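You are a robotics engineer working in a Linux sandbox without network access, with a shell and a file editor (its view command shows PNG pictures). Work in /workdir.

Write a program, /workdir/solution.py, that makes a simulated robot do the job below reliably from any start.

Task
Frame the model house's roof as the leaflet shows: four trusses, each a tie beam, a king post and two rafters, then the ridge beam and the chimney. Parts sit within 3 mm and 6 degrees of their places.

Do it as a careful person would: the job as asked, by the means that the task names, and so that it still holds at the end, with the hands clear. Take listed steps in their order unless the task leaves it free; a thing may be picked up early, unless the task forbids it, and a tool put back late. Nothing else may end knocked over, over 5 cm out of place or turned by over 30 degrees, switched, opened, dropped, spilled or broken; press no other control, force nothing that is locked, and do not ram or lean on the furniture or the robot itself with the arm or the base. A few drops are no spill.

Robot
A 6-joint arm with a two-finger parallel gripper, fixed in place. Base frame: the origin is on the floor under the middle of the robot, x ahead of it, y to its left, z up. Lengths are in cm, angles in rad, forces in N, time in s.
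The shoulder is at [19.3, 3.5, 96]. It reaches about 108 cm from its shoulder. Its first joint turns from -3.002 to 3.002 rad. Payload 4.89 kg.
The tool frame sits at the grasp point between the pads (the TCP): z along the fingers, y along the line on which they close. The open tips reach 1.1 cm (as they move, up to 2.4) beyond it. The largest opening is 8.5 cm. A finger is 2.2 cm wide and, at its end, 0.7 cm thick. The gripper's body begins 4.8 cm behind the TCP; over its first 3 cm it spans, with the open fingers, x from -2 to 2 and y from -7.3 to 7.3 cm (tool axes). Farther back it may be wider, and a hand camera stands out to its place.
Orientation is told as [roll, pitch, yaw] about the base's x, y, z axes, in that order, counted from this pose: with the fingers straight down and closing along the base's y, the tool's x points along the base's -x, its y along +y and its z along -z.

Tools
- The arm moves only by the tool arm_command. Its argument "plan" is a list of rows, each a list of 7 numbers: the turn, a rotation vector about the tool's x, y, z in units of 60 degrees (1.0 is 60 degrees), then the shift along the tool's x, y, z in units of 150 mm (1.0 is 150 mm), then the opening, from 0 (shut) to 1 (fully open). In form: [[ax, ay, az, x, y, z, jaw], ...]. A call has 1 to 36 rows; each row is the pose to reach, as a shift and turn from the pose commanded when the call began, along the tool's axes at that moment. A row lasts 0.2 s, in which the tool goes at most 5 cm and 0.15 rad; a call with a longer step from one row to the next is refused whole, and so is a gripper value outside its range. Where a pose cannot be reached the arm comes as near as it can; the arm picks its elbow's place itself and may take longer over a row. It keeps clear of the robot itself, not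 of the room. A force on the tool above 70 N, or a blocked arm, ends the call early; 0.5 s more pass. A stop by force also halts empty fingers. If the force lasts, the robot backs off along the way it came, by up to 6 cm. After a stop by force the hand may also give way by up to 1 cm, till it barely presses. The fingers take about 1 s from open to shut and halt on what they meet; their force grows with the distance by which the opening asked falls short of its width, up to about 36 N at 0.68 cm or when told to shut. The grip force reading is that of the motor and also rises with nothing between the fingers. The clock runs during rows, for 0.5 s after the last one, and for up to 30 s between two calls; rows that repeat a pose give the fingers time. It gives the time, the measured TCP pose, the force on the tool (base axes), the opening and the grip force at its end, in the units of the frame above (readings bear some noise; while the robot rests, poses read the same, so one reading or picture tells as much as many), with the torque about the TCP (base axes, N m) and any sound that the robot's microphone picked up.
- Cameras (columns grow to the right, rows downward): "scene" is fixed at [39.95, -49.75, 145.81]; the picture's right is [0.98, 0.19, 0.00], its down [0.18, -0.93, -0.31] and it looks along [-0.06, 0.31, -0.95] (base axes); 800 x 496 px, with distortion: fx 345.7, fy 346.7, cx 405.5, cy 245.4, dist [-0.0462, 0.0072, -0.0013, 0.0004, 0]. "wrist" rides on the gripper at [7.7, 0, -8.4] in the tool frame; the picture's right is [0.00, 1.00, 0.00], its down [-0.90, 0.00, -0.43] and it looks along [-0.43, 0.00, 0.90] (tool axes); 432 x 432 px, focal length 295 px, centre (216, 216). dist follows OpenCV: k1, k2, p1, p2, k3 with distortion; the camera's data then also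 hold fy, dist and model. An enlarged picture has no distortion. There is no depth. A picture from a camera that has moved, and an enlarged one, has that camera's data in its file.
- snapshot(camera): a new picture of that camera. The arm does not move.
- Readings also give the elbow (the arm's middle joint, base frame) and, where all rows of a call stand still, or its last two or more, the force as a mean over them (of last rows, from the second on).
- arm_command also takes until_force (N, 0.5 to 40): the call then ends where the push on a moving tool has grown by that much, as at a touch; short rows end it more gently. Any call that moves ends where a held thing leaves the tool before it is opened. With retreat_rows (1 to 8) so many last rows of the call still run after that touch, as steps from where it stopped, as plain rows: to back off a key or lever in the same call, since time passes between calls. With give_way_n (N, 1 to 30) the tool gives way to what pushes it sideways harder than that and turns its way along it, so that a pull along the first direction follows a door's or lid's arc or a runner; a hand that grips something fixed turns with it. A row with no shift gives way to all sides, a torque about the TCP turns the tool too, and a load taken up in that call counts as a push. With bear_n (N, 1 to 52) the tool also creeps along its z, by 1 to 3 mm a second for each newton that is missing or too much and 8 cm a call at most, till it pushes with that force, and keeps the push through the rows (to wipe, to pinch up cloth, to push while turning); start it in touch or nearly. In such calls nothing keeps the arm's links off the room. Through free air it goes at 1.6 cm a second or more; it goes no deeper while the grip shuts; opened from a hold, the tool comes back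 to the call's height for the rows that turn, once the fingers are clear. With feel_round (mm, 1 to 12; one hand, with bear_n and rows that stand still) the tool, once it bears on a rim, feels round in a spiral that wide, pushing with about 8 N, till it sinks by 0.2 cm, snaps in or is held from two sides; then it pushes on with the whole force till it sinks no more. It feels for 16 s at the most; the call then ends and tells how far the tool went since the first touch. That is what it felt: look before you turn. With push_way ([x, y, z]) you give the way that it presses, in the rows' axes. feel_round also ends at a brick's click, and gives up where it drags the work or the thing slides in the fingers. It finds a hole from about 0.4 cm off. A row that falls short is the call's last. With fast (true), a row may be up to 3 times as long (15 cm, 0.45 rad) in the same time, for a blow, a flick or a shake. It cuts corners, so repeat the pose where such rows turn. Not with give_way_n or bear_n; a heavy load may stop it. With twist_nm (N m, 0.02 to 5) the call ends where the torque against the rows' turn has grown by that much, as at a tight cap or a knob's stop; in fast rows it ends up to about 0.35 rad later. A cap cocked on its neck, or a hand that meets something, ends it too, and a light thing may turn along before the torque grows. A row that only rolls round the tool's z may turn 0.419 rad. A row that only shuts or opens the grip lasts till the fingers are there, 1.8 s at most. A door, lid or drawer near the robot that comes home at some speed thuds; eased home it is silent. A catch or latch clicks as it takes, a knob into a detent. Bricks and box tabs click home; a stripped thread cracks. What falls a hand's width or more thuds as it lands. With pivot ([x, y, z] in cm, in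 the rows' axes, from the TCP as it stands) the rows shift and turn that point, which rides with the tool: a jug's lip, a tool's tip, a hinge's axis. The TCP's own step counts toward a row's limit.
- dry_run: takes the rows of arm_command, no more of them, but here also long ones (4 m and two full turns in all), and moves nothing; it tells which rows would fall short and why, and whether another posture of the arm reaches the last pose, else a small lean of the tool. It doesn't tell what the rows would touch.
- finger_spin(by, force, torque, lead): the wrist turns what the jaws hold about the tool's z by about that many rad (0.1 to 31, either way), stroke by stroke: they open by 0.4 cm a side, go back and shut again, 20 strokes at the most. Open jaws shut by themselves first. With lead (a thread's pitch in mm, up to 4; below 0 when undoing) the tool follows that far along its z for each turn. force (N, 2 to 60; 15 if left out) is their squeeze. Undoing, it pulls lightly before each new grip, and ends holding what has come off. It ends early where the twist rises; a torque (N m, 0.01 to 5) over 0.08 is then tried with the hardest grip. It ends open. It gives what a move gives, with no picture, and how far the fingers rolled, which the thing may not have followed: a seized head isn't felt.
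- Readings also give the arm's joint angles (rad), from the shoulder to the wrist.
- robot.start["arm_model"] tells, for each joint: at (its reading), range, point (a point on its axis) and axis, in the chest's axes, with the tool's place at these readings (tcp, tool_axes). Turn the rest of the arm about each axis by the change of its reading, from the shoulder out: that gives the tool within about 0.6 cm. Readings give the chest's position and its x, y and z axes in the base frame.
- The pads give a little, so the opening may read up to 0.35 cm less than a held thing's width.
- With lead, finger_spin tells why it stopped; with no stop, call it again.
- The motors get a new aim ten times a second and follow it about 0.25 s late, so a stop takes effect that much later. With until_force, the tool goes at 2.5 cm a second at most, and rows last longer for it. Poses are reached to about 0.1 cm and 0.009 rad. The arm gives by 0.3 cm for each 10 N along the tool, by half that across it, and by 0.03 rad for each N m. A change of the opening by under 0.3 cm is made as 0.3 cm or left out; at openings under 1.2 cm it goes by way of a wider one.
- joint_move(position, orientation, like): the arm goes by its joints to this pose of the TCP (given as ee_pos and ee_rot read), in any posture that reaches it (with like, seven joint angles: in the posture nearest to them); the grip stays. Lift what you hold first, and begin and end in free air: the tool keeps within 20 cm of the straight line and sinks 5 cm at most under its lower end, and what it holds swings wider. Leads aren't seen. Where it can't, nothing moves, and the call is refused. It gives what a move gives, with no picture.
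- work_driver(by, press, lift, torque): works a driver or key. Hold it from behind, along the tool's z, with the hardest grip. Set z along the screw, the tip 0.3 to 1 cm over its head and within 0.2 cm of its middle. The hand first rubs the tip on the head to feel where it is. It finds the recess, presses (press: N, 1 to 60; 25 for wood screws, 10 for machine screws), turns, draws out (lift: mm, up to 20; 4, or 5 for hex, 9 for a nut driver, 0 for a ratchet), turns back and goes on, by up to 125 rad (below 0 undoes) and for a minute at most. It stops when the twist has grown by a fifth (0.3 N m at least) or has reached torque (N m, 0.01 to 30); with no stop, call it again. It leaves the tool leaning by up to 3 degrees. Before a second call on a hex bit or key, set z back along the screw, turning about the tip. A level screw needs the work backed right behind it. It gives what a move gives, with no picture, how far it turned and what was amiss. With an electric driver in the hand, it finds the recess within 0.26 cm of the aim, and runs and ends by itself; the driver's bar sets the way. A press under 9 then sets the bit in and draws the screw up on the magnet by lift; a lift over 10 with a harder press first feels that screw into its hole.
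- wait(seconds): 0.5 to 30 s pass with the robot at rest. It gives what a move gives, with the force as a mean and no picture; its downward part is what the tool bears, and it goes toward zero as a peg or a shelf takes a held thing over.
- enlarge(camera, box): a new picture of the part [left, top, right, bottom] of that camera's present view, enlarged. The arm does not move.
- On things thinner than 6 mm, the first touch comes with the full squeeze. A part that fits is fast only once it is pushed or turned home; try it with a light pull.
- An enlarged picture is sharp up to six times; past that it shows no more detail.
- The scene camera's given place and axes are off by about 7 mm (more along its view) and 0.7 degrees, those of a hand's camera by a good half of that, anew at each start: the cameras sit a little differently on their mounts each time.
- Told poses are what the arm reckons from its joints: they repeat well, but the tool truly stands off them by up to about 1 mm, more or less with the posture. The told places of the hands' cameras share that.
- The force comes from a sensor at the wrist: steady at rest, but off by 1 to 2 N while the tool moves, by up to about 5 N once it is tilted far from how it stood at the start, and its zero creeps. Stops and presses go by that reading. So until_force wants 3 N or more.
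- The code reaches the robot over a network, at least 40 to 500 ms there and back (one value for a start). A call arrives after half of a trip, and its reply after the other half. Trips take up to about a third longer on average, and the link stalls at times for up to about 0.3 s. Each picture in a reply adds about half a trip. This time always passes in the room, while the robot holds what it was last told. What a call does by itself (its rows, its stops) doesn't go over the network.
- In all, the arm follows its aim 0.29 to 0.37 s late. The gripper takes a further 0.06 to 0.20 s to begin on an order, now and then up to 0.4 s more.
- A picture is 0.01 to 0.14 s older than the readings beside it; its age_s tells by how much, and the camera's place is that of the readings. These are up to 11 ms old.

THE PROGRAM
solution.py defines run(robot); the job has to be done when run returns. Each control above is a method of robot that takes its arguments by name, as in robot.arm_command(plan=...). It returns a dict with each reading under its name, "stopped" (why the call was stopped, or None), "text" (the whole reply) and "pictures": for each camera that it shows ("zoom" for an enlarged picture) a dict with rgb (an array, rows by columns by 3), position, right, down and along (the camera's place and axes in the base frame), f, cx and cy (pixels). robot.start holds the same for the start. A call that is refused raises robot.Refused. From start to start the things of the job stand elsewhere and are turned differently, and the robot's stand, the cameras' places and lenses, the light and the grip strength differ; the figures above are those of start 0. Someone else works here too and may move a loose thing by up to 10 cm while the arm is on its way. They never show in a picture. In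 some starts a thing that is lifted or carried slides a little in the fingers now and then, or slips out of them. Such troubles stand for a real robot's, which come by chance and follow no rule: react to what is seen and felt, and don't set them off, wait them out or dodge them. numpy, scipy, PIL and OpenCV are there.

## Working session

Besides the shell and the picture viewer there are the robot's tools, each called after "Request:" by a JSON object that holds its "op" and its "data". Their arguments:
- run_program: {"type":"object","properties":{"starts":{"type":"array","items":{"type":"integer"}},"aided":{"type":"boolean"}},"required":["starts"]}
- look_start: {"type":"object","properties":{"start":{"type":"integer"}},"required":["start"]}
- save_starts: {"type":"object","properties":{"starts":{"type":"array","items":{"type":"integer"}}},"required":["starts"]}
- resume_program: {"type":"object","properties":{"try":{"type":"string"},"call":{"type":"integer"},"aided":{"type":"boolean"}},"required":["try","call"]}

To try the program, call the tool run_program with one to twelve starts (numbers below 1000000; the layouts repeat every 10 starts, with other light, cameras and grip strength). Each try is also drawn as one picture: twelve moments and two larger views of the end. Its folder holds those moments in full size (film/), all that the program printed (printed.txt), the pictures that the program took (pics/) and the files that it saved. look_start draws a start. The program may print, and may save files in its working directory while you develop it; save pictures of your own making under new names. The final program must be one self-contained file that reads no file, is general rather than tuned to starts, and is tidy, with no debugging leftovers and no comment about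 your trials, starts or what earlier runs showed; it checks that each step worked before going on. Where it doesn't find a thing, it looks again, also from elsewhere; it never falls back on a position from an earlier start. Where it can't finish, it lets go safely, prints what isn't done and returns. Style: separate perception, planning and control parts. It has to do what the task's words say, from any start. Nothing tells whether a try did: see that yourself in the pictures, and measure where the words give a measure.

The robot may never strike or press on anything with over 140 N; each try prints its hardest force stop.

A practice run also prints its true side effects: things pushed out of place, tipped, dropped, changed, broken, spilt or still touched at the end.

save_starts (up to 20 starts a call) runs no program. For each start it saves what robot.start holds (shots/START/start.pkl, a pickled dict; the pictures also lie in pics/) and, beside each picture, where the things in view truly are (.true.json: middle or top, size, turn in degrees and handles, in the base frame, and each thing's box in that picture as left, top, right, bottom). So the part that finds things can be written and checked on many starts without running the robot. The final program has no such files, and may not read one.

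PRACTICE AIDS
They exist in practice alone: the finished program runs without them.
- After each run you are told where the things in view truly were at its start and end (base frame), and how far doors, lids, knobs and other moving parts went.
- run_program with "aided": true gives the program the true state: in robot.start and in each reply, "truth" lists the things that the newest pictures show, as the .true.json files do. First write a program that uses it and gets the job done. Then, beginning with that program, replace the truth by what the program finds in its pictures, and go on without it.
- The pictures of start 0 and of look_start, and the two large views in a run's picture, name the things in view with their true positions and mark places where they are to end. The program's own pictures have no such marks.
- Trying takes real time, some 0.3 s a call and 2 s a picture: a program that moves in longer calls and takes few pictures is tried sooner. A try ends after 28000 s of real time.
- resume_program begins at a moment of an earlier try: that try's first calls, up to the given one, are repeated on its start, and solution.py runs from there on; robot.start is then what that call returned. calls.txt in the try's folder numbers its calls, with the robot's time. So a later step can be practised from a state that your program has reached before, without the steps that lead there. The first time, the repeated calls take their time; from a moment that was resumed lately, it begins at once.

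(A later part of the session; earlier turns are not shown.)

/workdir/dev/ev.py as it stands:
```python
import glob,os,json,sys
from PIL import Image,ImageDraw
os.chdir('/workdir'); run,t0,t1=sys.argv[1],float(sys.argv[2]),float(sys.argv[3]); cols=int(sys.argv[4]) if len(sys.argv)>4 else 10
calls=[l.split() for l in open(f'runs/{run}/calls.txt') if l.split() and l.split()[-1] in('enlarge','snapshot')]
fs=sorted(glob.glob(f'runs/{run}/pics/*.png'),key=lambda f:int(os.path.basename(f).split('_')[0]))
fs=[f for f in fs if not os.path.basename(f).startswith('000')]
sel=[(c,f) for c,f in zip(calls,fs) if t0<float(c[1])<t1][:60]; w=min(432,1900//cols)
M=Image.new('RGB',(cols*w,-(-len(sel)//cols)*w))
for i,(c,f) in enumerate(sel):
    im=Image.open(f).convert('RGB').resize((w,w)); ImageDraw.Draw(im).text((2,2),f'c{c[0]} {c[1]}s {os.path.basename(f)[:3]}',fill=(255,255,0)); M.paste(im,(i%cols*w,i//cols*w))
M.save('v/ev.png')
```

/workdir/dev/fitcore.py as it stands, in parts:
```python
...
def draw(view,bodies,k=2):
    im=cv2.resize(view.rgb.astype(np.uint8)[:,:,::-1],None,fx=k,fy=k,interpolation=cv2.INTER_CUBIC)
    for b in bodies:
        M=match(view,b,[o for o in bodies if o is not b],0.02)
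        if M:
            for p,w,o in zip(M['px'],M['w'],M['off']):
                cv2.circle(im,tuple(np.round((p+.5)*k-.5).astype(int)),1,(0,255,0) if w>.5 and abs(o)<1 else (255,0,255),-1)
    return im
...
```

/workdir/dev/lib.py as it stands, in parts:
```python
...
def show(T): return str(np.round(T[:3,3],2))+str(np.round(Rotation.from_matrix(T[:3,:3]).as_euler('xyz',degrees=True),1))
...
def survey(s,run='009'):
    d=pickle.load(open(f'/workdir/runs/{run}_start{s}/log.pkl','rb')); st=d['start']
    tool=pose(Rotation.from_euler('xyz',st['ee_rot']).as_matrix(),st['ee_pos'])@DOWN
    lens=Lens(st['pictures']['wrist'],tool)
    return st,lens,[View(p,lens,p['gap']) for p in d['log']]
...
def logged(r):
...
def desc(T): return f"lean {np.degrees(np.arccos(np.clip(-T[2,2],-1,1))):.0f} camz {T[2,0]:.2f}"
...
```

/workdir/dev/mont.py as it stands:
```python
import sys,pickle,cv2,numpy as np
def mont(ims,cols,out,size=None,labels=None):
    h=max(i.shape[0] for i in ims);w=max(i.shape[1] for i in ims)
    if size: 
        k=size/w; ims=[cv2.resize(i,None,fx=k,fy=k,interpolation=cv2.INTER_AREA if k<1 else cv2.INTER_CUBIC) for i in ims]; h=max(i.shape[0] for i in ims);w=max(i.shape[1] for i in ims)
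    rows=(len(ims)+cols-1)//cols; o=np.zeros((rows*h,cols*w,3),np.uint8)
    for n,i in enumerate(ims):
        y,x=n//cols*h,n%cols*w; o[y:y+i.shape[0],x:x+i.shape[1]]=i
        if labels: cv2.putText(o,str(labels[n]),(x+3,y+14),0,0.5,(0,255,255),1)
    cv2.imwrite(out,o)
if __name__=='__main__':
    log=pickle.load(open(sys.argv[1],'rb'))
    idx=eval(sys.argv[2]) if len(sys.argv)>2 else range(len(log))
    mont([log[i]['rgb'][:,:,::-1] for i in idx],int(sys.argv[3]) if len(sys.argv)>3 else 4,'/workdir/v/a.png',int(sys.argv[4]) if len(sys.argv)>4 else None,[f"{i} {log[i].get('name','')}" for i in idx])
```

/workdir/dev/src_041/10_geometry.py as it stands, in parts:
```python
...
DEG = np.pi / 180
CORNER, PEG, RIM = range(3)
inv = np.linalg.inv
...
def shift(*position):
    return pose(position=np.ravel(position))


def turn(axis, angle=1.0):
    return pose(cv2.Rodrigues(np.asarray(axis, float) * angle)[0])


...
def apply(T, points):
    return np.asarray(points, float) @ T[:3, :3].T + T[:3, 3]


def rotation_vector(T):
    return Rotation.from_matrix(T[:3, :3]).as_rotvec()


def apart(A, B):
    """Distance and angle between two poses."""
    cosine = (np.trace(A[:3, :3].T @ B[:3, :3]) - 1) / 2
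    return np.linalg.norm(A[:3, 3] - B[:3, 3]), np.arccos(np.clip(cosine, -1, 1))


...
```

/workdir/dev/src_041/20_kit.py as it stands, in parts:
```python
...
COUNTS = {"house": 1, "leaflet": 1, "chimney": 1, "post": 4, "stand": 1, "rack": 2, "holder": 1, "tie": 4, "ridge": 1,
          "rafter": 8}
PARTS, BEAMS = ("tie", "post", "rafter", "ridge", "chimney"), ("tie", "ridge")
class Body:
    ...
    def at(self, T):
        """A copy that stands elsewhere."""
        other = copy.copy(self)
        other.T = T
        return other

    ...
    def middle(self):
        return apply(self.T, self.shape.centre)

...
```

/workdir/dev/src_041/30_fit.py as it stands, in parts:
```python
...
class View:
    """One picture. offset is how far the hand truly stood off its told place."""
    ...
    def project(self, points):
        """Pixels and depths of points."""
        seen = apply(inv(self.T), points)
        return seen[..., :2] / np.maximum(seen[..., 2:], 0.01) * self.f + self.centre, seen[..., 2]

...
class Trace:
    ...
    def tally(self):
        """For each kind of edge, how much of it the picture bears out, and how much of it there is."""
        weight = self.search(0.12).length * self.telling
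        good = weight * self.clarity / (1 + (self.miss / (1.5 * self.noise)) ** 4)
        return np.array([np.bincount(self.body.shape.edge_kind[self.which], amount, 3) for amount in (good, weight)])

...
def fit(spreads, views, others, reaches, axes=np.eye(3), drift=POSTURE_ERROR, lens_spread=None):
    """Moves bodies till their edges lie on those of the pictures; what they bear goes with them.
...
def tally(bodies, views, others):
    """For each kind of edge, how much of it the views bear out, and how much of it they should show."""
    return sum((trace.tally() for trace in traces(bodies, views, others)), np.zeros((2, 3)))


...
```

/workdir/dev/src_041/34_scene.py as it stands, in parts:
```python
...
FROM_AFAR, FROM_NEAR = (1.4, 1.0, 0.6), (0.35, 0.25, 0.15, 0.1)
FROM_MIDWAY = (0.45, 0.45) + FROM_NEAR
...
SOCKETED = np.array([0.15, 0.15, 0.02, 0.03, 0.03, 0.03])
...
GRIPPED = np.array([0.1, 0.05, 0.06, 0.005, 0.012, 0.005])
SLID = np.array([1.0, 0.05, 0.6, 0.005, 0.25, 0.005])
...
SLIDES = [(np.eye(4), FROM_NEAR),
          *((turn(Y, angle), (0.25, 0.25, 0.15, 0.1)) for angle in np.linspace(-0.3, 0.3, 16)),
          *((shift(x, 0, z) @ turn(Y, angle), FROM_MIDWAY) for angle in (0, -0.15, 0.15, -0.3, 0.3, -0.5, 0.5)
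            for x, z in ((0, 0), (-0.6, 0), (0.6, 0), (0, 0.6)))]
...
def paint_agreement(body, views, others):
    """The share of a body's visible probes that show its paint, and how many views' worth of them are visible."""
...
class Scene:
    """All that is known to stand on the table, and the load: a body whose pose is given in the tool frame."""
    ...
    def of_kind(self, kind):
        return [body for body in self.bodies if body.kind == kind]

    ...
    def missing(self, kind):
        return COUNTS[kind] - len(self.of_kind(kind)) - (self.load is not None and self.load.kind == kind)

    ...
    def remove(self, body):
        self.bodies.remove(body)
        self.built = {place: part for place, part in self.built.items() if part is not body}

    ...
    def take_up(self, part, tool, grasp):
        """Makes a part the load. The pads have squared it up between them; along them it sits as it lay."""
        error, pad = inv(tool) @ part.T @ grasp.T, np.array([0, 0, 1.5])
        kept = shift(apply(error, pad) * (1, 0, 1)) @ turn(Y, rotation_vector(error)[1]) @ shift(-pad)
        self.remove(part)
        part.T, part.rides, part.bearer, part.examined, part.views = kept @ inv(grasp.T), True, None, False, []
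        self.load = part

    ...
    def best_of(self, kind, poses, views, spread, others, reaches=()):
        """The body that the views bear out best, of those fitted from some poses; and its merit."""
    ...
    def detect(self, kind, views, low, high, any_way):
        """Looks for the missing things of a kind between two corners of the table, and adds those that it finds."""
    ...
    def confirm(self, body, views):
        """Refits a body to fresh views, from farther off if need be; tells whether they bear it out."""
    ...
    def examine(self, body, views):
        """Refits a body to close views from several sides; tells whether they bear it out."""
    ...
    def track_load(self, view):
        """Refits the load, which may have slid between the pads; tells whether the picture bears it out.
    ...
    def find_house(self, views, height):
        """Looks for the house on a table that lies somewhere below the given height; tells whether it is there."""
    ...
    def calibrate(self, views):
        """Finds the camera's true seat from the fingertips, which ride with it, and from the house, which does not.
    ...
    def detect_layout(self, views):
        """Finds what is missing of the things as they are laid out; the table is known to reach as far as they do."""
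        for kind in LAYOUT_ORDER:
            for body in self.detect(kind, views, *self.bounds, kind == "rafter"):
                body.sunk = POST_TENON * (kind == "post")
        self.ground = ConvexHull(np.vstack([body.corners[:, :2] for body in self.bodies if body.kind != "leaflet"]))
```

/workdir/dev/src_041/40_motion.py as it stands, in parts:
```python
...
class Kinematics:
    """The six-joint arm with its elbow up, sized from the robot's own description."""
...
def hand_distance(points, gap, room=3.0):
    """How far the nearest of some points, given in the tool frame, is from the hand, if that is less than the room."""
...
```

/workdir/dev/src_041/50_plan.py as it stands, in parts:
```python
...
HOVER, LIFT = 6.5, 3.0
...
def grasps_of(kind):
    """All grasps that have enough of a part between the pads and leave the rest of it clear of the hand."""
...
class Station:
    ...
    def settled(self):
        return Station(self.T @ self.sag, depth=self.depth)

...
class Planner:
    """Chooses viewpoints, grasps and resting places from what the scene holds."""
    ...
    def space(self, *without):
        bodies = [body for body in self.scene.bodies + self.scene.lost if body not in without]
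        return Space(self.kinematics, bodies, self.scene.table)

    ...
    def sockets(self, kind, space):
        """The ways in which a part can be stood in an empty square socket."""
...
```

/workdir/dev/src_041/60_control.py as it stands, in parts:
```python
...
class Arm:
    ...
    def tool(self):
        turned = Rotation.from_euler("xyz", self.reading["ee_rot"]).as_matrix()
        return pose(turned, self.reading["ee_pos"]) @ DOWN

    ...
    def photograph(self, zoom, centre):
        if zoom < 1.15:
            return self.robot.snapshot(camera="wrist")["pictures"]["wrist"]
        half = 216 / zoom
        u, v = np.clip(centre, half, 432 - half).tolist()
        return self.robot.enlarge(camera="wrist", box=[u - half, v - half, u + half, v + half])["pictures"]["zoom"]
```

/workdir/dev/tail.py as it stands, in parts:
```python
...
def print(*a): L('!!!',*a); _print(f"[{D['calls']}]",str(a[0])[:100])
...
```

View /workdir/v/ev.png

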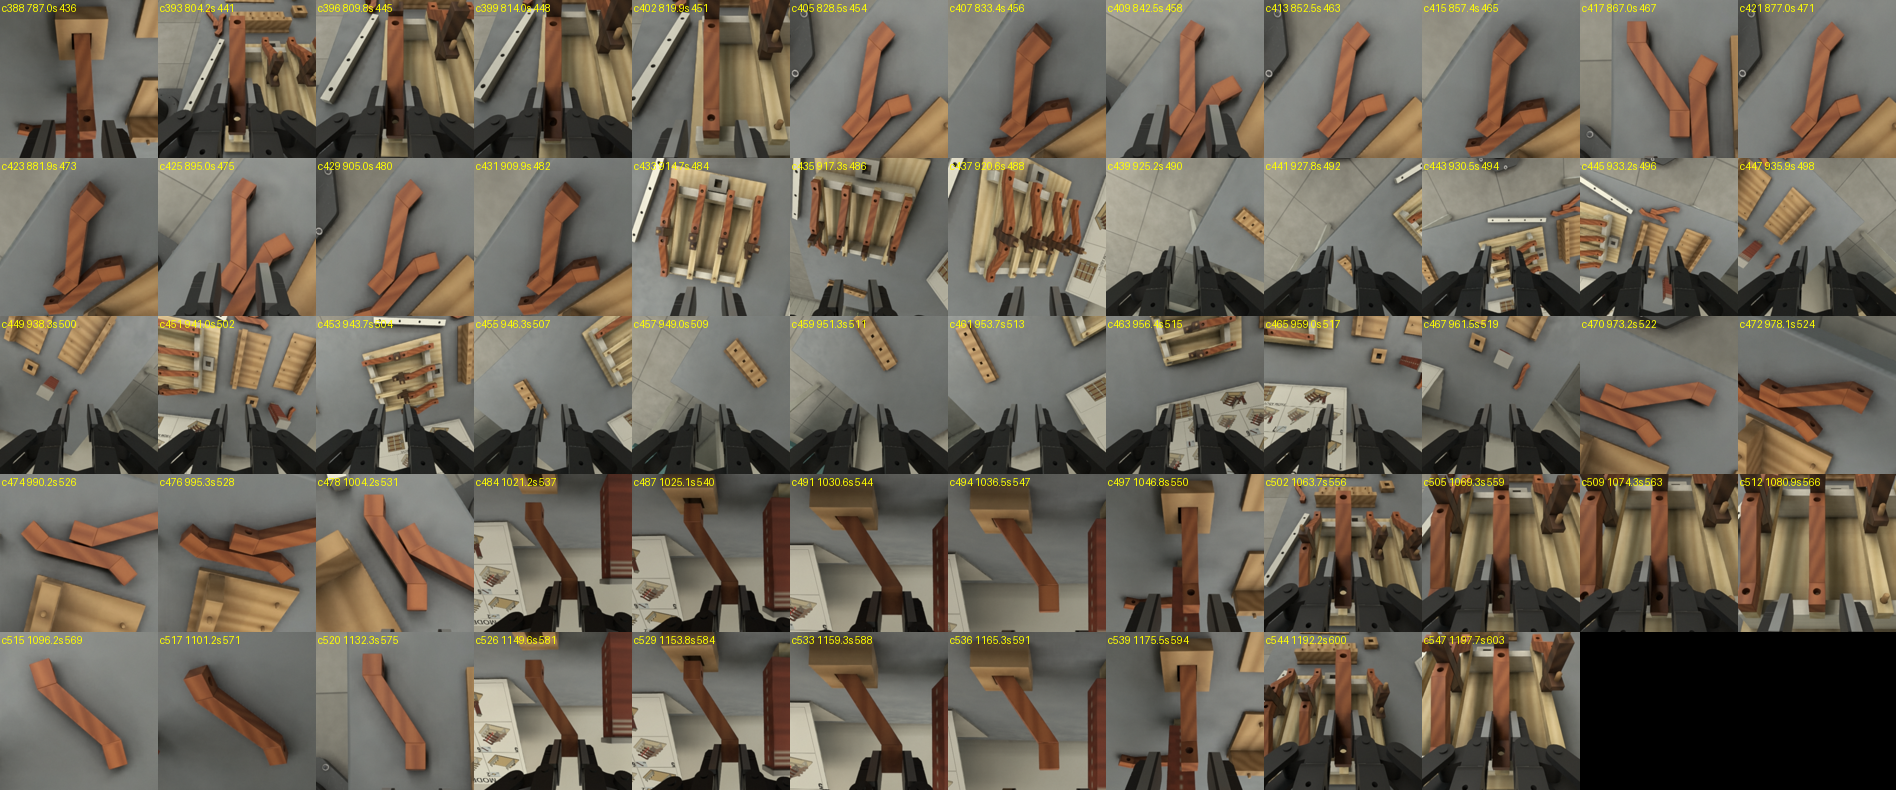

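```bash
cd /workdir && cat dev/rv.py; sed -n 1,110p src/30_fit.py; ls runs/042_start100/pics | head -8; ls runs/037_start95/pics | head -4
```

```text
exec(open('/workdir/dev/lib.py').read())
d,V=logged(sys.argv[1]); ims=[];lab=[]
for i in eval(sys.argv[2]):
    v,B,R=V(i)
    k=float(sys.argv[4]) if len(sys.argv)>4 else 1.3
    ims.append(draw(v,B+R,k,B) if len(sys.argv)<6 else cv2.resize(v.rgb[:,:,::-1],None,fx=k,fy=k)); lab.append(f"{i} {d['log'][i]['name']}")
mont(ims,int(sys.argv[3]) if len(sys.argv)>3 else 3,'/workdir/v/a.png',None,lab)


# ======================================================================================================
# Perception: pictures, and laying a drawing over them
# ======================================================================================================

BRIGHTNESS_AND_HUES = np.array([[1 / 3, 1 / 3, 1 / 3], [1, -1, 0], [0.5, 0.5, -1]], np.float32).T
POSTURE_ERROR, BY_PAINT = 0.05, 0.5
FLAT = np.array([1.0, 1.0, 0.001, 0.0001, 0.0001, 0.3])
FREE = np.array([1.0, 1.0, 0.7, 0.25, 0.25, 0.3])


def camera_pose(picture):
    axes = np.column_stack([picture["right"], picture["down"], picture["along"]])
    return pose(Rotation.from_matrix(axes).as_matrix(), picture["position"])


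class Lens:
    """What all pictures of the hand camera share: its seat on the tool and the colour that it gives the table."""

    def __init__(self, picture, tool):
        self.told, self.error = inv(tool) @ camera_pose(picture), np.eye(4)
        self.f, self.size = picture["f"], picture["rgb"].shape[1]
        self.table_colour = None

    @property
    def seat(self):
        return self.told @ self.error

    def pixels(self, points):
        """Where points, given in the tool frame, show in the whole picture or come nearest to it."""
        seen = apply(inv(self.seat), points)
        return np.clip(seen[:, :2] / np.maximum(seen[:, 2:], 1) * self.f + self.size / 2, 0, self.size)


class View:
    """One picture. offset is how far the hand truly stood off its told place."""

    def __init__(self, picture, lens, gap):
        self.lens, self.told, self.offset = lens, camera_pose(picture), np.zeros(3)
        self.rgb, self.f = picture["rgb"], picture["f"]
        self.centre = np.array([picture["cx"], picture["cy"]]) - 0.5
        self.size = np.array(self.rgb.shape[1::-1])
        self.tool, self.gap = self.told @ inv(lens.told), gap
        self.riders = [Body("hand", self.tool, hand_shape(round(gap, 1)), rides=True)]
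        self.tones = cv2.GaussianBlur(self.rgb.astype(np.float32), (0, 0), 0.8) @ BRIGHTNESS_AND_HUES
        self.sketches, self.painted = {}, (None, None)

    @property
    def T(self):
        return self.told @ self.lens.error

    @property
    def paints(self):
        if self.painted[0] is not self.lens.table_colour:
            self.painted = self.lens.table_colour, paint_shares(self.rgb, self.lens.table_colour)
        return self.painted[1]

    def place(self, body):
        """Where the hand, at this picture's posture, would have to reckon the body to be."""
        return body.T if body.rides else shift(-self.offset) @ body.T

    def project(self, points):
        """Pixels and depths of points."""
        seen = apply(inv(self.T), points)
        return seen[..., :2] / np.maximum(seen[..., 2:], 0.01) * self.f + self.centre, seen[..., 2]

    def rays(self, pixels):
        """Directions through pixels, one unit deep."""
        flat = (pixels - self.centre) / self.f
        return np.concatenate([flat, np.ones_like(flat[..., :1])], -1) @ self.T[:3, :3].T

    def shows(self, points, blockers):
        """Which points lie in the picture with nothing in front of them."""
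        pixels, depth = self.project(points)
        shown = (pixels > 4).all(1) & (pixels < self.size - 5).all(1) & (depth > 1)
        eye = self.T[:3, 3]
        for body in blockers if shown.any() else ():
            to_body, which = body.middle - eye, np.flatnonzero(shown)
            passing = np.linalg.norm(np.cross(unit(points[which] - eye), to_body), axis=1)
            if (passing < body.shape.radius).any():
                shown[which] = ~body.shape.hides(body.T, eye, points[which])
        return shown


class Trace:
    """The edges of one body that one view should show, and where the picture has them."""

    def __init__(self, view, body, others):
        self.view, self.body, shape = view, body, body.shape
        to_eye = apply(inv(body.T), view.T[:3, 3]) - shape.edge_points
        thickness = shape.thickness[shape.edge_hull] * view.f / np.linalg.norm(to_eye, axis=1)
        grazing = np.clip(3 / thickness, 0.06, 0.3) * (shape.edge_kind != PEG)
        one, other = ((unit(to_eye) * normal).sum(1) > grazing for normal in (shape.edge_n1, shape.edge_n2))
        which = np.flatnonzero(np.where(shape.edge_kind == PEG, one != other, one | other))
        blockers = [body] + [b for b in (*view.riders, *others) if b is not body and body.kind != "pads"]
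        self.which = which[view.shows(apply(body.T, shape.edge_points[which]), blockers)]
        self.outline = (one != other)[self.which]
        self.telling = self.outline | (shape.edge_kind[self.which] == RIM)

    def search(self, reach):
        """Looks across each edge, reach cm to either side, for the nearest clear step.

        From afar that is where the body's paint ends, from near by it is any step in tone.
        """
        view, T, shape = self.view, self.view.place(self.body), self.body.shape
        self.points = apply(T, shape.edge_points[self.which])
        self.pixels, depth = view.project(self.points)
        self.scale = view.f / np.maximum(depth, 1)
        along, outward = (view.project(self.points + 0.01 * way[self.which] @ T[:3, :3].T)[0] - self.pixels
000_scene.json
000_scene.png
000_wrist.json
000_wrist.png
002_wrist.json
002_wrist.png
004_wrist.json
004_wrist.png
000_scene.json
000_scene.png
000_wrist.json
000_wrist.png
```

```bash
cd /workdir && cat > dev/replay.py <<'EOF'
exec(open('/workdir/dev/lib.py').read())
import json,os
def clean(run):
    calls=[l.split() for l in open(f'/workdir/runs/{run}/calls.txt') if l.split() and l.split()[-1] in('enlarge','snapshot')]
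    fs=sorted(glob.glob(f'/workdir/runs/{run}/pics/*.png'),key=lambda f:int(os.path.basename(f).split('_')[0]))
    fs=[f for f in fs if not os.path.basename(f).startswith('000')]
    def pic(f): return dict(json.load(open(f[:-3]+'json')),rgb=cv2.imread(f)[:,:,::-1].copy())
    d,_=logged('039'); lens=d['lens']; lens.error=np.eye(4); p0=pic(f'/workdir/runs/{run}/pics/000_wrist.png'); lens.f=p0['f']
    F={int(c[0]):f for c,f in zip(calls,fs)}
    return lens,calls,(lambda c,gap=8.5:View(pic(F[c]),lens,gap)),d['start']
def surveyed(run):
    lens,calls,V,st=clean(run); kinds=''.join(c[-1][0] for c in calls)
    a=kinds.index('e'); b=a+4
    while kinds[b]=='s': b+=1
    views=[V(int(c[0])) for c in calls[:b]]; sc=Scene()
    assert sc.find_house(views[a-2:a],views[0].tool[2,3]); sc.calibrate(views); sc.detect_layout(views)
    print(run,kinds[:70],{k:sc.missing(k) for k in COUNTS if sc.missing(k)})
    return sc,lens,V,views,st
if __name__=='__main__' and len(sys.argv)>1:
    for run in sys.argv[1:]:
        sc,lens,V,views,st=surveyed(run)
        for b in sc.of_kind('rafter'): print('  ',b.middle.round(1),'%.2f'%b.merit,b.flat,show(b.T))
EOF
export OMP_NUM_THREADS=1 OPENBLAS_NUM_THREADS=1; python3 dev/replay.py 042_start100 > /tmp/a.txt & python3 dev/replay.py 037_start95; wait; cat /tmp/a.txt
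```

```text
037_start95 sseeeesssssssssssssssssssssssssssssesssesssssesseessssseeeeeeeeeeeeeee {}
   [50.8 75.6 74.6] 0.89 True [50.83 75.61 74.58][90.  -0.  91.8]
   [48.7 58.7 74.6] 0.87 True [48.71 58.66 74.58][90.   0.  13.5]
   [39.8 80.1 74.8] 0.85 False [39.81 80.15 74.84][  88.6   -4.6 -173.9]
   [19.  57.6 74.6] 0.92 True [19.01 57.64 74.58][ 90.   -0.  120.5]
   [22.8 79.  74.5] 0.89 False [22.79 79.02 74.53][96.1  3.6 -9.7]
   [44.3 80.4 74.6] 0.87 True [44.28 80.37 74.58][90.   0.   9.5]
   [17.5 56.3 74.6] 0.85 True [17.5  56.26 74.58][ 90.   -0.  117.4]
   [57.9 69.3 74.8] 0.73 False [57.89 69.27 74.8 ][ 107.2    6.2 -135.8]
042_start100 sseeeessssssssssssssseeeessssssssssssssssssssssssssssssssssseeeeeeeeee {}
   [64.7 31.3 77. ] 0.85 False [64.73 31.32 77.03][  4.   -0.1 -51.6]
   [63.4 14.6 77.1] 0.83 False [63.42 14.62 77.14][-1.7 -0.  90.7]
   [73.7  8.  75. ] 0.82 True [73.72  8.04 75.04][-180.    25.1  -59.8]
   [ 80.8 -12.9  74.5] 0.82 False [ 80.8  -12.94  74.55][  97.3    4.  -152.5]
   [45.5 15.9 74.6] 0.84 False [45.49 15.93 74.65][ 98.8   4.6 -91.3]
   [81.  37.7 74.6] 0.77 True [80.99 37.68 74.63][ 90.    0.  153.8]
   [48.9 29.5 75. ] 0.76 False [48.94 29.45 74.99][ 87.2   5.2 145.3]
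   [48.7 12.3 74.6] 0.72 True [48.71 12.32 74.63][90.   0.  58.7]
```

```bash
cd /workdir && cat > dev/t100.py <<'EOF'
import sys; sys.argv=sys.argv[:1]
exec(open('/workdir/dev/replay.py').read())
sc,lens,V,views,st=surveyed('042_start100')
near=lambda p:min(sc.of_kind('rafter'),key=lambda b:np.linalg.norm(b.middle[:2]-p))
a,b=near((45.3,15.9)),near((48.6,12.3))
def rooms(tag):
    for c in (409,417,425):
        T=V(c).tool@shift(0,0,HOVER)
        print(tag,c,desc(T),'tipz %.2f'%(apply(T,(0,0,2.3))[2]-sc.table),[[ (x.kind,round(float(hand_distance(apply(inv(T)@x.T,x.shape.surface),g)),2)) for x in sc.bodies if hand_distance(apply(inv(T)@x.T,x.shape.surface),g)<1.5] for g in (2.1,2.9)])
rooms('survey')
vs=[V(405,2.9),V(407,2.9)]
print(sc.examine(a,vs),show(a.T),a.merit); print(sc.examine(b,vs),show(b.T),b.merit); rooms('close')
ims=[draw(V(c,2.9),[a,b],1.3,sc.bodies) for c in (405,407,409,417,425,429)]
mont(ims,3,'/workdir/v/a.png',None,list('abcdef'))
EOF
export OMP_NUM_THREADS=1 OPENBLAS_NUM_THREADS=1; python3 dev/t100.py
```

```text
042_start100 sseeeessssssssssssssseeeessssssssssssssssssssssssssssssssssseeeeeeeeee {}
survey 409 lean 45 camz 0.71 tipz 1.05 [[('rack', 0.19), ('ridge', 0.8), ('rafter', 0.2), ('rafter', -0.08)], [('rack', 0.19), ('ridge', 0.8), ('rafter', 0.58), ('rafter', -0.31)]]
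survey 417 lean 30 camz 0.50 tipz 0.83 [[('rack', 0.29), ('rafter', 0.13), ('rafter', -0.34)], [('rack', 0.05), ('rafter', 0.53), ('rafter', -0.31)]]
survey 425 lean 45 camz 0.71 tipz 1.05 [[('rack', 0.19), ('ridge', 0.82), ('rafter', 0.17), ('rafter', -0.01)], [('rack', 0.19), ('ridge', 0.82), ('rafter', 0.52), ('rafter', -0.25)]]
True [45.42 15.83 74.63][ 90.   -0.  -91.3] 0.9148201387723746
True [48.78 12.24 74.59][88.4 -0.6 58.9] 0.9049060870267833
close 409 lean 45 camz 0.71 tipz 1.05 [[('rack', 0.19), ('ridge', 0.8), ('rafter', 0.37), ('rafter', -0.04)], [('rack', 0.19), ('ridge', 0.8), ('rafter', 0.69), ('rafter', -0.24)]]
close 417 lean 30 camz 0.50 tipz 0.83 [[('rack', 0.29), ('rafter', 0.24), ('rafter', -0.29)], [('rack', 0.05), ('rafter', 0.64), ('rafter', -0.34)]]
close 425 lean 45 camz 0.71 tipz 1.05 [[('rack', 0.19), ('ridge', 0.82), ('rafter', 0.31), ('rafter', -0.02)], [('rack', 0.19), ('ridge', 0.82), ('rafter', 0.69), ('rafter', -0.26)]]
```

View /workdir/v/a.png

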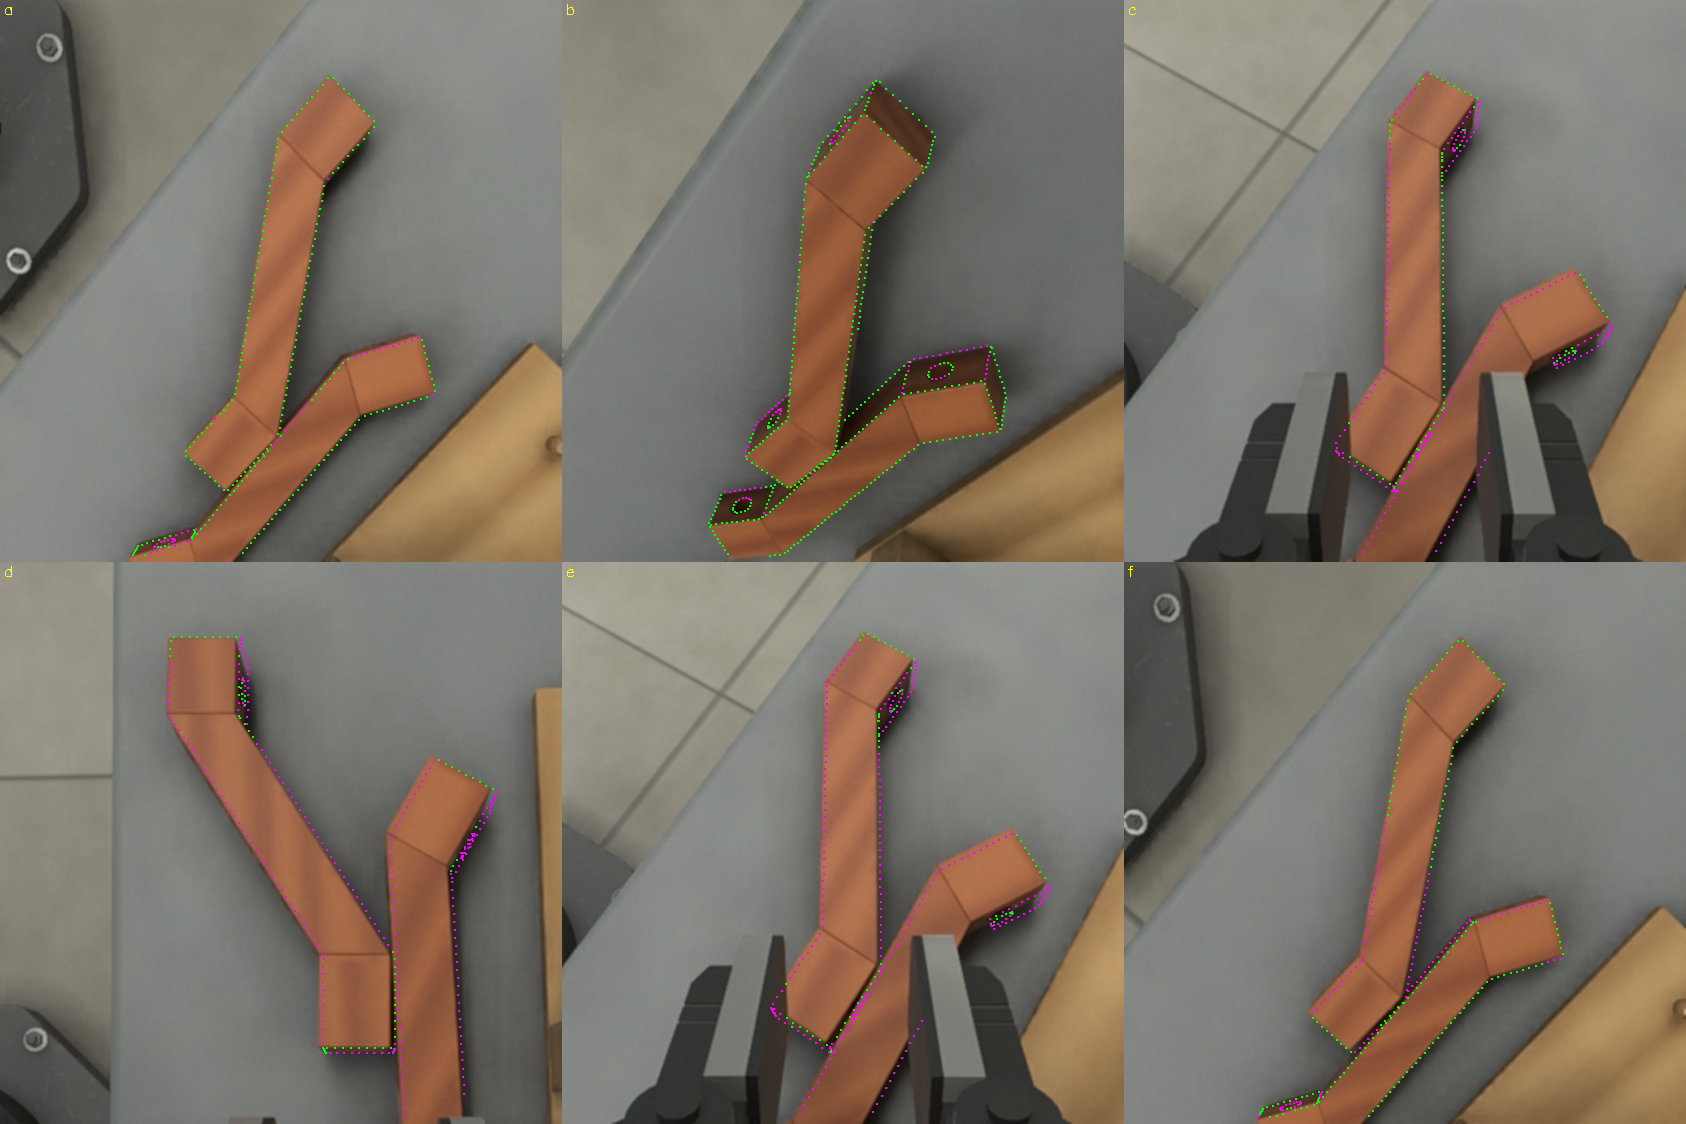

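```bash
cd /workdir && cat > dev/t100.py <<'EOF'
import sys; run=sys.argv[1]; sys.argv=sys.argv[:1]
exec(open('/workdir/dev/replay.py').read())
sc,lens,V,views,st=surveyed(run); _,calls,_,_=clean(run)
near=lambda p:min(sc.of_kind('rafter'),key=lambda b:np.linalg.norm(b.middle[:2]-p))
if '100' in run: cs=[(405,407),(413,415),(470,472),(474,476)]
else:
    c=[int(c[0]) for c in calls if 520<float(c[1])<600]; print(c); cs=list(zip(c,c[1:]))[:8]
keep=[(b,b.T) for b in sc.bodies]
for pair in cs:
    sc.bodies=[b for b,T in keep]
    for b,T in keep: b.T=T
    vs=[V(c,2.9) for c in pair]
    off=lambda b:max(np.linalg.norm(v.project(b.middle)[0]-216) for v in vs)
    a=min(sc.of_kind('rafter'),key=off)
    if off(a)>70: continue
    b=sorted(sc.of_kind('rafter'),key=lambda b:np.linalg.norm(b.middle-a.middle))[1]
    sc.bodies.remove(b); ok=sc.examine(a,vs); t=time.time(); r=3*a.shape.radius
    got=sc.detect('rafter',vs,a.middle[:2]-r,a.middle[:2]+r,True)
    print(pair,ok,a.middle.round(1),'missing',b.middle.round(1),'found',[(g.middle.round(1),round(float(g.merit),2)) for g in got],'%.1fs'%(time.time()-t))
EOF
export OMP_NUM_THREADS=1 OPENBLAS_NUM_THREADS=1; python3 dev/t100.py 042_start100 > /tmp/a.txt 2>&1 & python3 dev/t100.py 037_start95; wait; cat /tmp/a.txt
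```

```text
Traceback (most recent call last):
  File "/workdir/dev/t100.py", line 3, in <module>
    sc,lens,V,views,st=surveyed(run); _,calls,_,_=clean(run)
                       ~~~~~~~~^^^^^
  File "<string>", line 12, in surveyed
  File "<string>", line 4, in clean
FileNotFoundError: [Errno 2] No such file or directory: '/workdir/runs/<function run at 0x7f9778fd5b20>/calls.txt'Traceback (most recent call last):
  File "/workdir/dev/t100.py", line 3, in <module>
    sc,lens,V,views,st=surveyed(run); _,calls,_,_=clean(run)
                       ~~~~~~~~^^^^^
  File "<string>", line 12, in surveyed
  File "<string>", line 4, in clean
FileNotFoundError: [Errno 2] No such file or directory: '/workdir/runs/<function run at 0x7f1bc972db20>/calls.txt'
```

```bash
cd /workdir && cat > dev/t109.py <<'EOF'
import sys; sys.argv=sys.argv[:1]
exec(open('/workdir/dev/replay.py').read())
sc,lens,V,views,st=surveyed('042_start109')
sc.bodies=[b for b in sc.bodies if b.kind not in ('rafter',)]
pl=Planner(Kinematics(st),lens,sc); holder=sc.of_kind('holder')[0]
v=V(609,3.1); sc.confirm(holder,[v,V(607,3.1)]); print(show(holder.T))
r,m=sc.best_of('rafter',[s.settled.T for s in pl.sockets('rafter',pl.space()) if s.support is holder],[v,V(607,3.1)],SOCKETED,sc.bodies,FROM_NEAR); print(show(r.T),m)
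T=v.tool@shift(0,0,HOVER); g=min(grasps_of('rafter'),key=lambda g:sum(np.multiply(apart(r.T@g.T,T),(1,5)))); print(apart(r.T@g.T,T),g.width,g.cost,desc(T))
sc.bodies.append(r); sc.take_up(r,r.T@g.T,g); r.conviction=15; T0=r.T.copy(); ims=[]
for c in (616,620,623,634,644,652):
    v=V(c,1.5); v.riders.append(r.at(v.tool@r.T))
    if c==616:
        rider=v.riders[-1]; pad=shift(0,0,1.5); size=0.25*(r.shape.edge_kind!=PEG).sum(); out=[]
        for n,(slide,reaches) in enumerate(SLIDES+[(shift(x,0,z)@turn(Y,a),FROM_MIDWAY) for a in (0,-.15,.15) for x in(-.5,0,.5) for z in (.6,1.2,1.8)]):
            rider.T=v.tool@pad@slide@inv(pad)@r.T; fit({rider:SLID if n else GRIPPED},[v],sc.bodies,reaches,v.tool[:3,:3])
            good,total=tally([rider],[v],sc.bodies).sum(1)/size; M=inv(v.tool@pad)@rider.T@inv(r.T)@pad; d,an=apart(np.eye(4),M)
            out.append((round(good-.6*total+.03*(n==0)-.1*an-.03*d,3),n,round(good,2),round(total,2),M[[0,2],3].round(2).tolist(),round(rotation_vector(M)[1]/DEG,1)))
        print(len(SLIDES),out[0]); [print(*o) for o in sorted(out)[::-1][:8]]
    sc.track_load(v); M=shift(0,0,-1.5)@r.T@inv(T0)@shift(0,0,1.5); print(c,'%.2f'%r.merit,M[[0,2],3].round(2),round(rotation_vector(M)[1]/DEG,1)); ims.append(draw(v,[v.riders[-1]],1.3,sc.bodies))
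mont(ims,3,'/workdir/v/a.png',None,list('abcdef'))
EOF
export OMP_NUM_THREADS=1 OPENBLAS_NUM_THREADS=1; python3 dev/t109.py
```

```text
042_start109 sseeeessssssssssssssseeeeessseeeeeeeessssessssessseeeeeeeeeeeeeeeeeeee {}
[40.02 88.18 73.87][ -0.   -0.  134.4]
[38.82 86.77 78.61][  -3.1  -88.1 -132.7] 0.8616388041802265
(np.float64(0.03642196095829972), np.float64(0.030744511010136033)) 1.6 1.2811013684962254 lean 30 camz 0.51
45 (np.float64(-0.026), 0, np.float64(0.28), np.float64(0.54), [0.24, -0.01], np.float64(-0.3))
-0.026 0 0.28 0.54 [0.24, -0.01] -0.3
-0.054 17 0.28 0.49 [0.75, -0.88] -3.3
-0.056 18 0.2 0.35 [0.27, -1.32] -1.5
-0.057 48 0.3 0.56 [0.53, -0.34] -0.7
-0.057 20 0.3 0.56 [0.53, -0.34] -0.7
-0.058 26 0.31 0.52 [-0.04, -1.01] 12.2
-0.058 23 0.26 0.45 [0.92, -0.74] -9.0
-0.059 31 0.26 0.45 [0.92, -0.74] -9.1
616 0.56 [0.15 0.17] 0.0
620 0.56 [ 0.24 -1.16] -0.9
623 0.64 [ 0.14 -1.24] -0.4
634 0.55 [ 0.57 -1.91] -1.1
644 0.62 [ 1.56 -2.31] -7.4
652 0.58 [ 1.96 -3.02] -8.5
```

View /workdir/v/a.png

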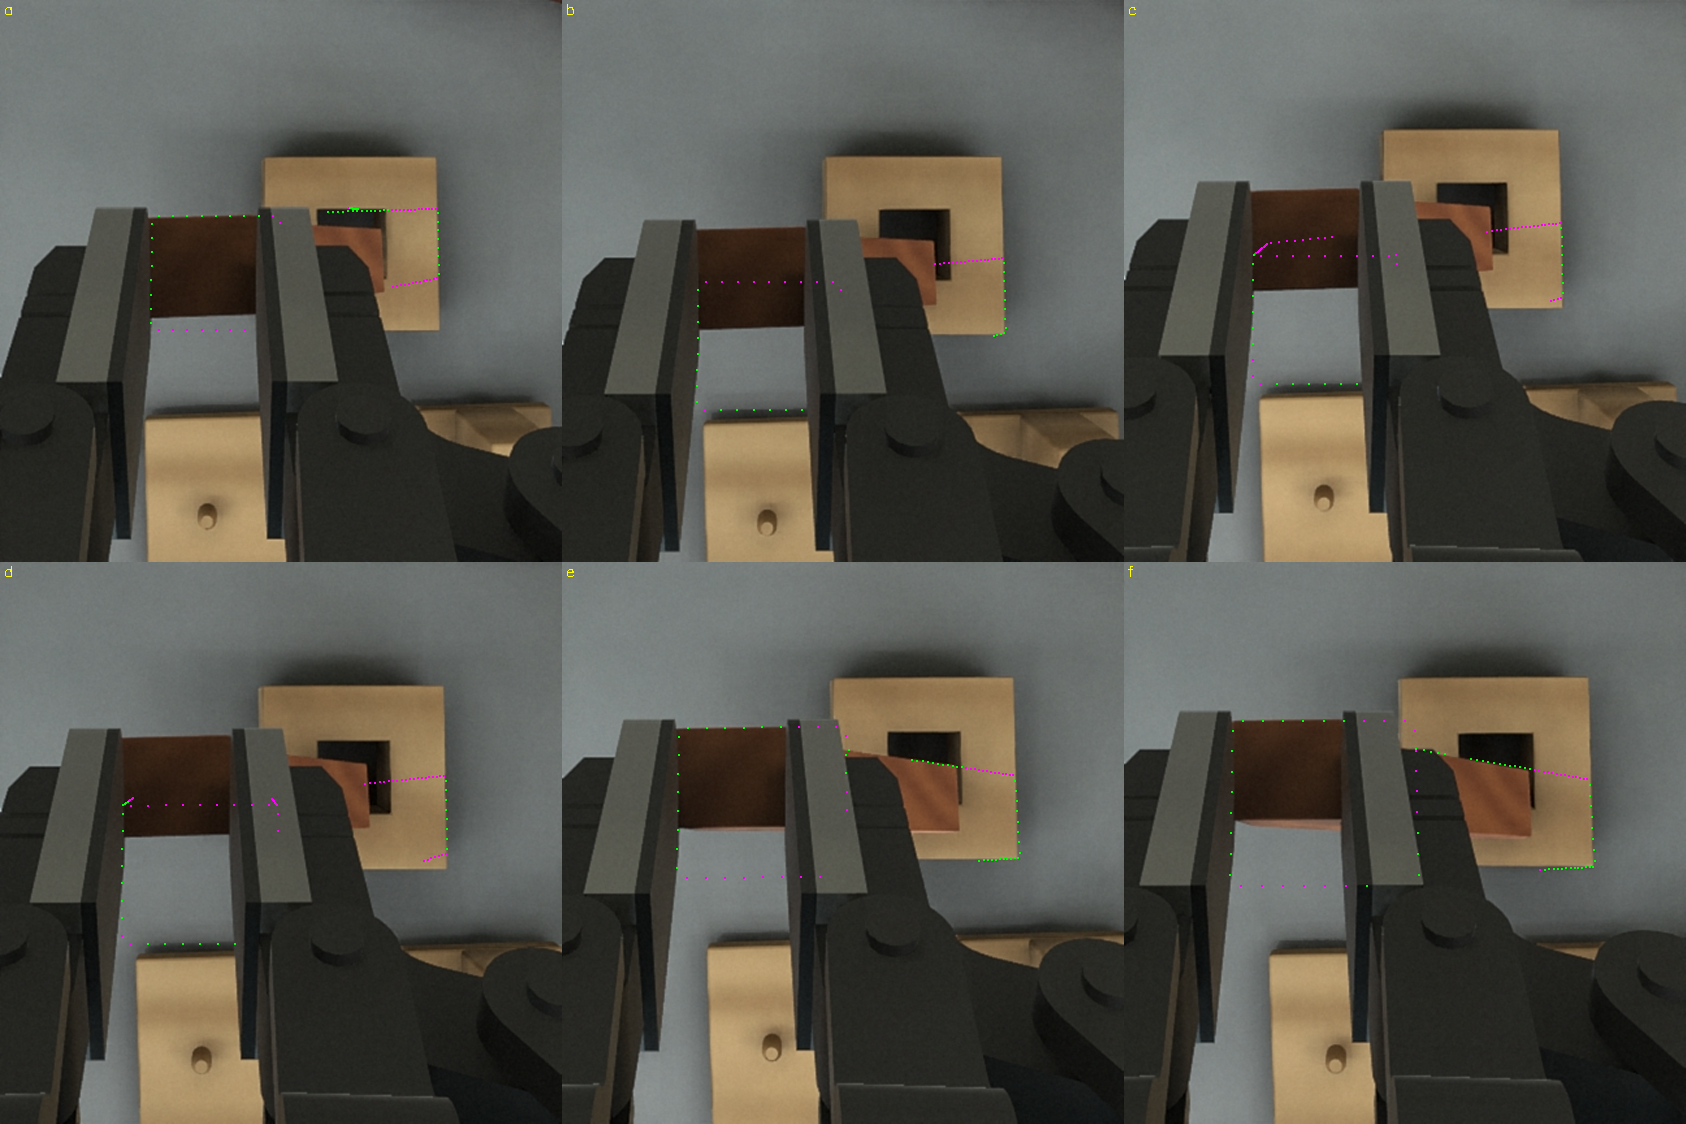

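```bash
cd /workdir && export OMP_NUM_THREADS=1 OPENBLAS_NUM_THREADS=1; sed -i 's/\brun\b/RUN/g' dev/t100.py; (python3 dev/t100.py 042_start100; python3 dev/t100.py 037_start95) > /tmp/a.txt 2>&1 &
cd /workdir; export OMP_NUM_THREADS=1 OPENBLAS_NUM_THREADS=1; ls runs/*/log.pkl | sed 's/runs\///; s/\/log.pkl//' | tr '\n' ' '; cat > dev/tpaint.py <<'EOF'
exec(open('/workdir/dev/lib.py').read())
rows=[]
for f in sorted(glob.glob('/workdir/runs/0[23][0-9]_*/log.pkl')):
    r=f.split('/')[-2]
    if int(r[:3])<23: continue
    d,V=logged(r)
    for i,p in enumerate(d['log']):
        if p['name'].endswith('sight') and p.get('riders'):
            v,B,R=V(i)
            if not R: continue
            pa,seen=paint_agreement(R[-1],[v],B); g,t=tally([R[-1]],[v],B).sum(1)/(0.25*(R[-1].shape.edge_kind!=PEG).sum())
            rows.append((r,i,R[-1].kind,pa,seen,(g+.06)/(t+.06),p['gap']))
pickle.dump(rows,open('/workdir/dev/paintrows.pkl','wb'))
for k in PARTS:
    a=np.array([r[3:] for r in rows if r[2]==k]); print(k,len(a),'paint',np.percentile(a[:,0],(0,.5,2,10,50)).round(2),'edges',np.percentile(a[:,2],(0,.5,2,10,50)).round(2))
for r in sorted([r for r in rows if r[2]=='rafter'],key=lambda r:r[3]+r[5])[:25]: print(r[:2],np.round(r[3:],2))
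EOF
python3 dev/tpaint.py; wait; cat /tmp/a.txt
```

```text
005_start6 007_start2 008_start27 009_start1 009_start12 009_start13 009_start17 009_start18 009_start20 009_start24 009_start25 009_start26 009_start9 011_start20 013_start12 015_start12 016_start12 017_start12 018_start12 018_start20 019_start1 019_start12 019_start13 019_start17 019_start18 019_start20 019_start24 019_start25 019_start26 019_start9 020_start24 021_start50 021_start51 021_start52 021_start53 021_start54 021_start55 021_start56 021_start57 021_start58 021_start59 023_start53 023_start54 023_start55 023_start57 023_start58 023_start59 023_start60 023_start61 023_start62 023_start66 024_start50 024_start51 024_start52 024_start53 024_start54 024_start56 024_start57 024_start59 025_start50 025_start51 025_start52 025_start53 025_start54 025_start56 025_start57 025_start59 026_start71 026_start72 026_start73 026_start74 026_start75 026_start77 026_start78 026_start79 027_start73 028_start77 029_start75 030_start78 031_start80 031_start81 031_start82 031_start83 031_start84 031_start85 031_start86 031_start87 031_start88 031_start89 032_start85 033_start84 034_start82 035_start81 036_start81 039_start96 040_start96 041_start96 tie 1111 paint [0.28 0.37 0.53 0.75 0.84] edges [0.67 0.71 0.73 0.78 0.87]
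post 408 paint [0.41 0.6  0.71 0.83 0.92] edges [0.69 0.79 0.83 0.88 0.92]
rafter 1926 paint [0.04 0.15 0.33 0.48 0.7 ] edges [0.73 0.79 0.83 0.9  0.96]
ridge 90 paint [0.   0.01 0.19 0.46 0.63] edges [0.81 0.81 0.83 0.86 0.94]
chimney 107 paint [0.   0.   0.   0.   0.32] edges [0.4  0.48 0.59 0.81 0.9 ]
('031_start82', 107) [0.04 0.79 0.97 1.36]
('031_start84', 147) [0.13 0.75 0.91 1.33]
('026_start72', 159) [0.08 0.77 0.98 1.37]
('026_start72', 161) [0.11 0.77 0.96 1.37]
('031_start82', 108) [0.11 0.69 0.97 1.36]
('026_start72', 157) [0.1  0.77 0.98 1.37]
('031_start83', 98) [0.14 0.71 0.95 1.4 ]
('031_start82', 106) [0.13 0.94 0.98 1.36]
('026_start72', 158) [0.14 0.9  0.98 1.37]
('023_start54', 153) [0.2  0.79 0.92 1.35]
('026_start72', 160) [0.15 0.92 0.97 1.37]
('026_start72', 162) [0.15 0.69 0.99 1.37]
('031_start86', 181) [0.33 0.81 0.82 1.35]
('023_start54', 154) [0.2  0.69 0.95 1.35]
('023_start53', 132) [0.19 0.79 0.97 1.37]
('031_start86', 185) [0.28 0.81 0.88 1.35]
('031_start86', 183) [0.32 0.81 0.85 1.35]
('023_start53', 131) [0.21 0.81 0.96 1.37]
('031_start84', 146) [0.22 0.81 0.96 1.35]
('031_start86', 177) [0.34 0.81 0.84 1.35]
('031_start86', 188) [0.36 0.81 0.83 1.32]
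('023_start59', 80) [0.21 0.77 0.98 1.41]
('026_start72', 156) [0.21 0.94 0.99 1.37]
('031_start83', 150) [0.21 0.69 0.99 1.36]
('031_start85', 183) [0.36 0.35 0.85 1.63]
042_start100 sseeeessssssssssssssseeeessssssssssssssssssssssssssssssssssseeeeeeeeee {}
(405, 407) True [45.4 15.8 74.6] missing [48.7 12.3 74.6] found [(array([48.8, 12.3, 74.6]), 0.79)] 0.8s
(413, 415) True [45.4 15.8 74.6] missing [48.7 12.3 74.6] found [(array([48.8, 12.3, 74.6]), 0.89)] 1.1s
(470, 472) True [45.4 15.9 74.7] missing [48.7 12.3 74.6] found [(array([48.8, 12.4, 74.7]), 0.92)] 0.5s
(474, 476) True [48.8 12.4 74.6] missing [45.5 15.9 74.6] found [(array([45.5, 16. , 74.6]), 0.78)] 1.1s
037_start95 sseeeesssssssssssssssssssssssssssssesssesssssesseessssseeeeeeeeeeeeeee {}
[259, 262, 264, 266, 270, 272, 274, 278, 280]
(262, 264) True [22.7 78.9 74.6] missing [39.8 80.1 74.8] found [] 0.0s
(266, 270) True [39.9 80.1 74.9] missing [44.3 80.4 74.6] found [(array([43.4, 79.4, 77.3]), 0.53)] 1.2s
(270, 272) True [39.9 80.1 75. ] missing [44.3 80.4 74.6] found [(array([44.3, 80.3, 74.6]), 0.93)] 0.9s
(272, 274) True [39.9 80.1 74.9] missing [44.3 80.4 74.6] found [] 1.0s
(274, 278) True [39.9 80.1 75. ] missing [44.3 80.4 74.6] found [(array([44.2, 80.4, 74.6]), 0.75)] 1.0s
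(278, 280) True [39.9 80.1 75. ] missing [44.3 80.4 74.6] found [(array([44.3, 80.2, 74.6]), 0.93)] 0.8s
```

```bash
cd /workdir && python3 dev/ev.py 042_start106 740 900 10
```

```text
(no output)
```

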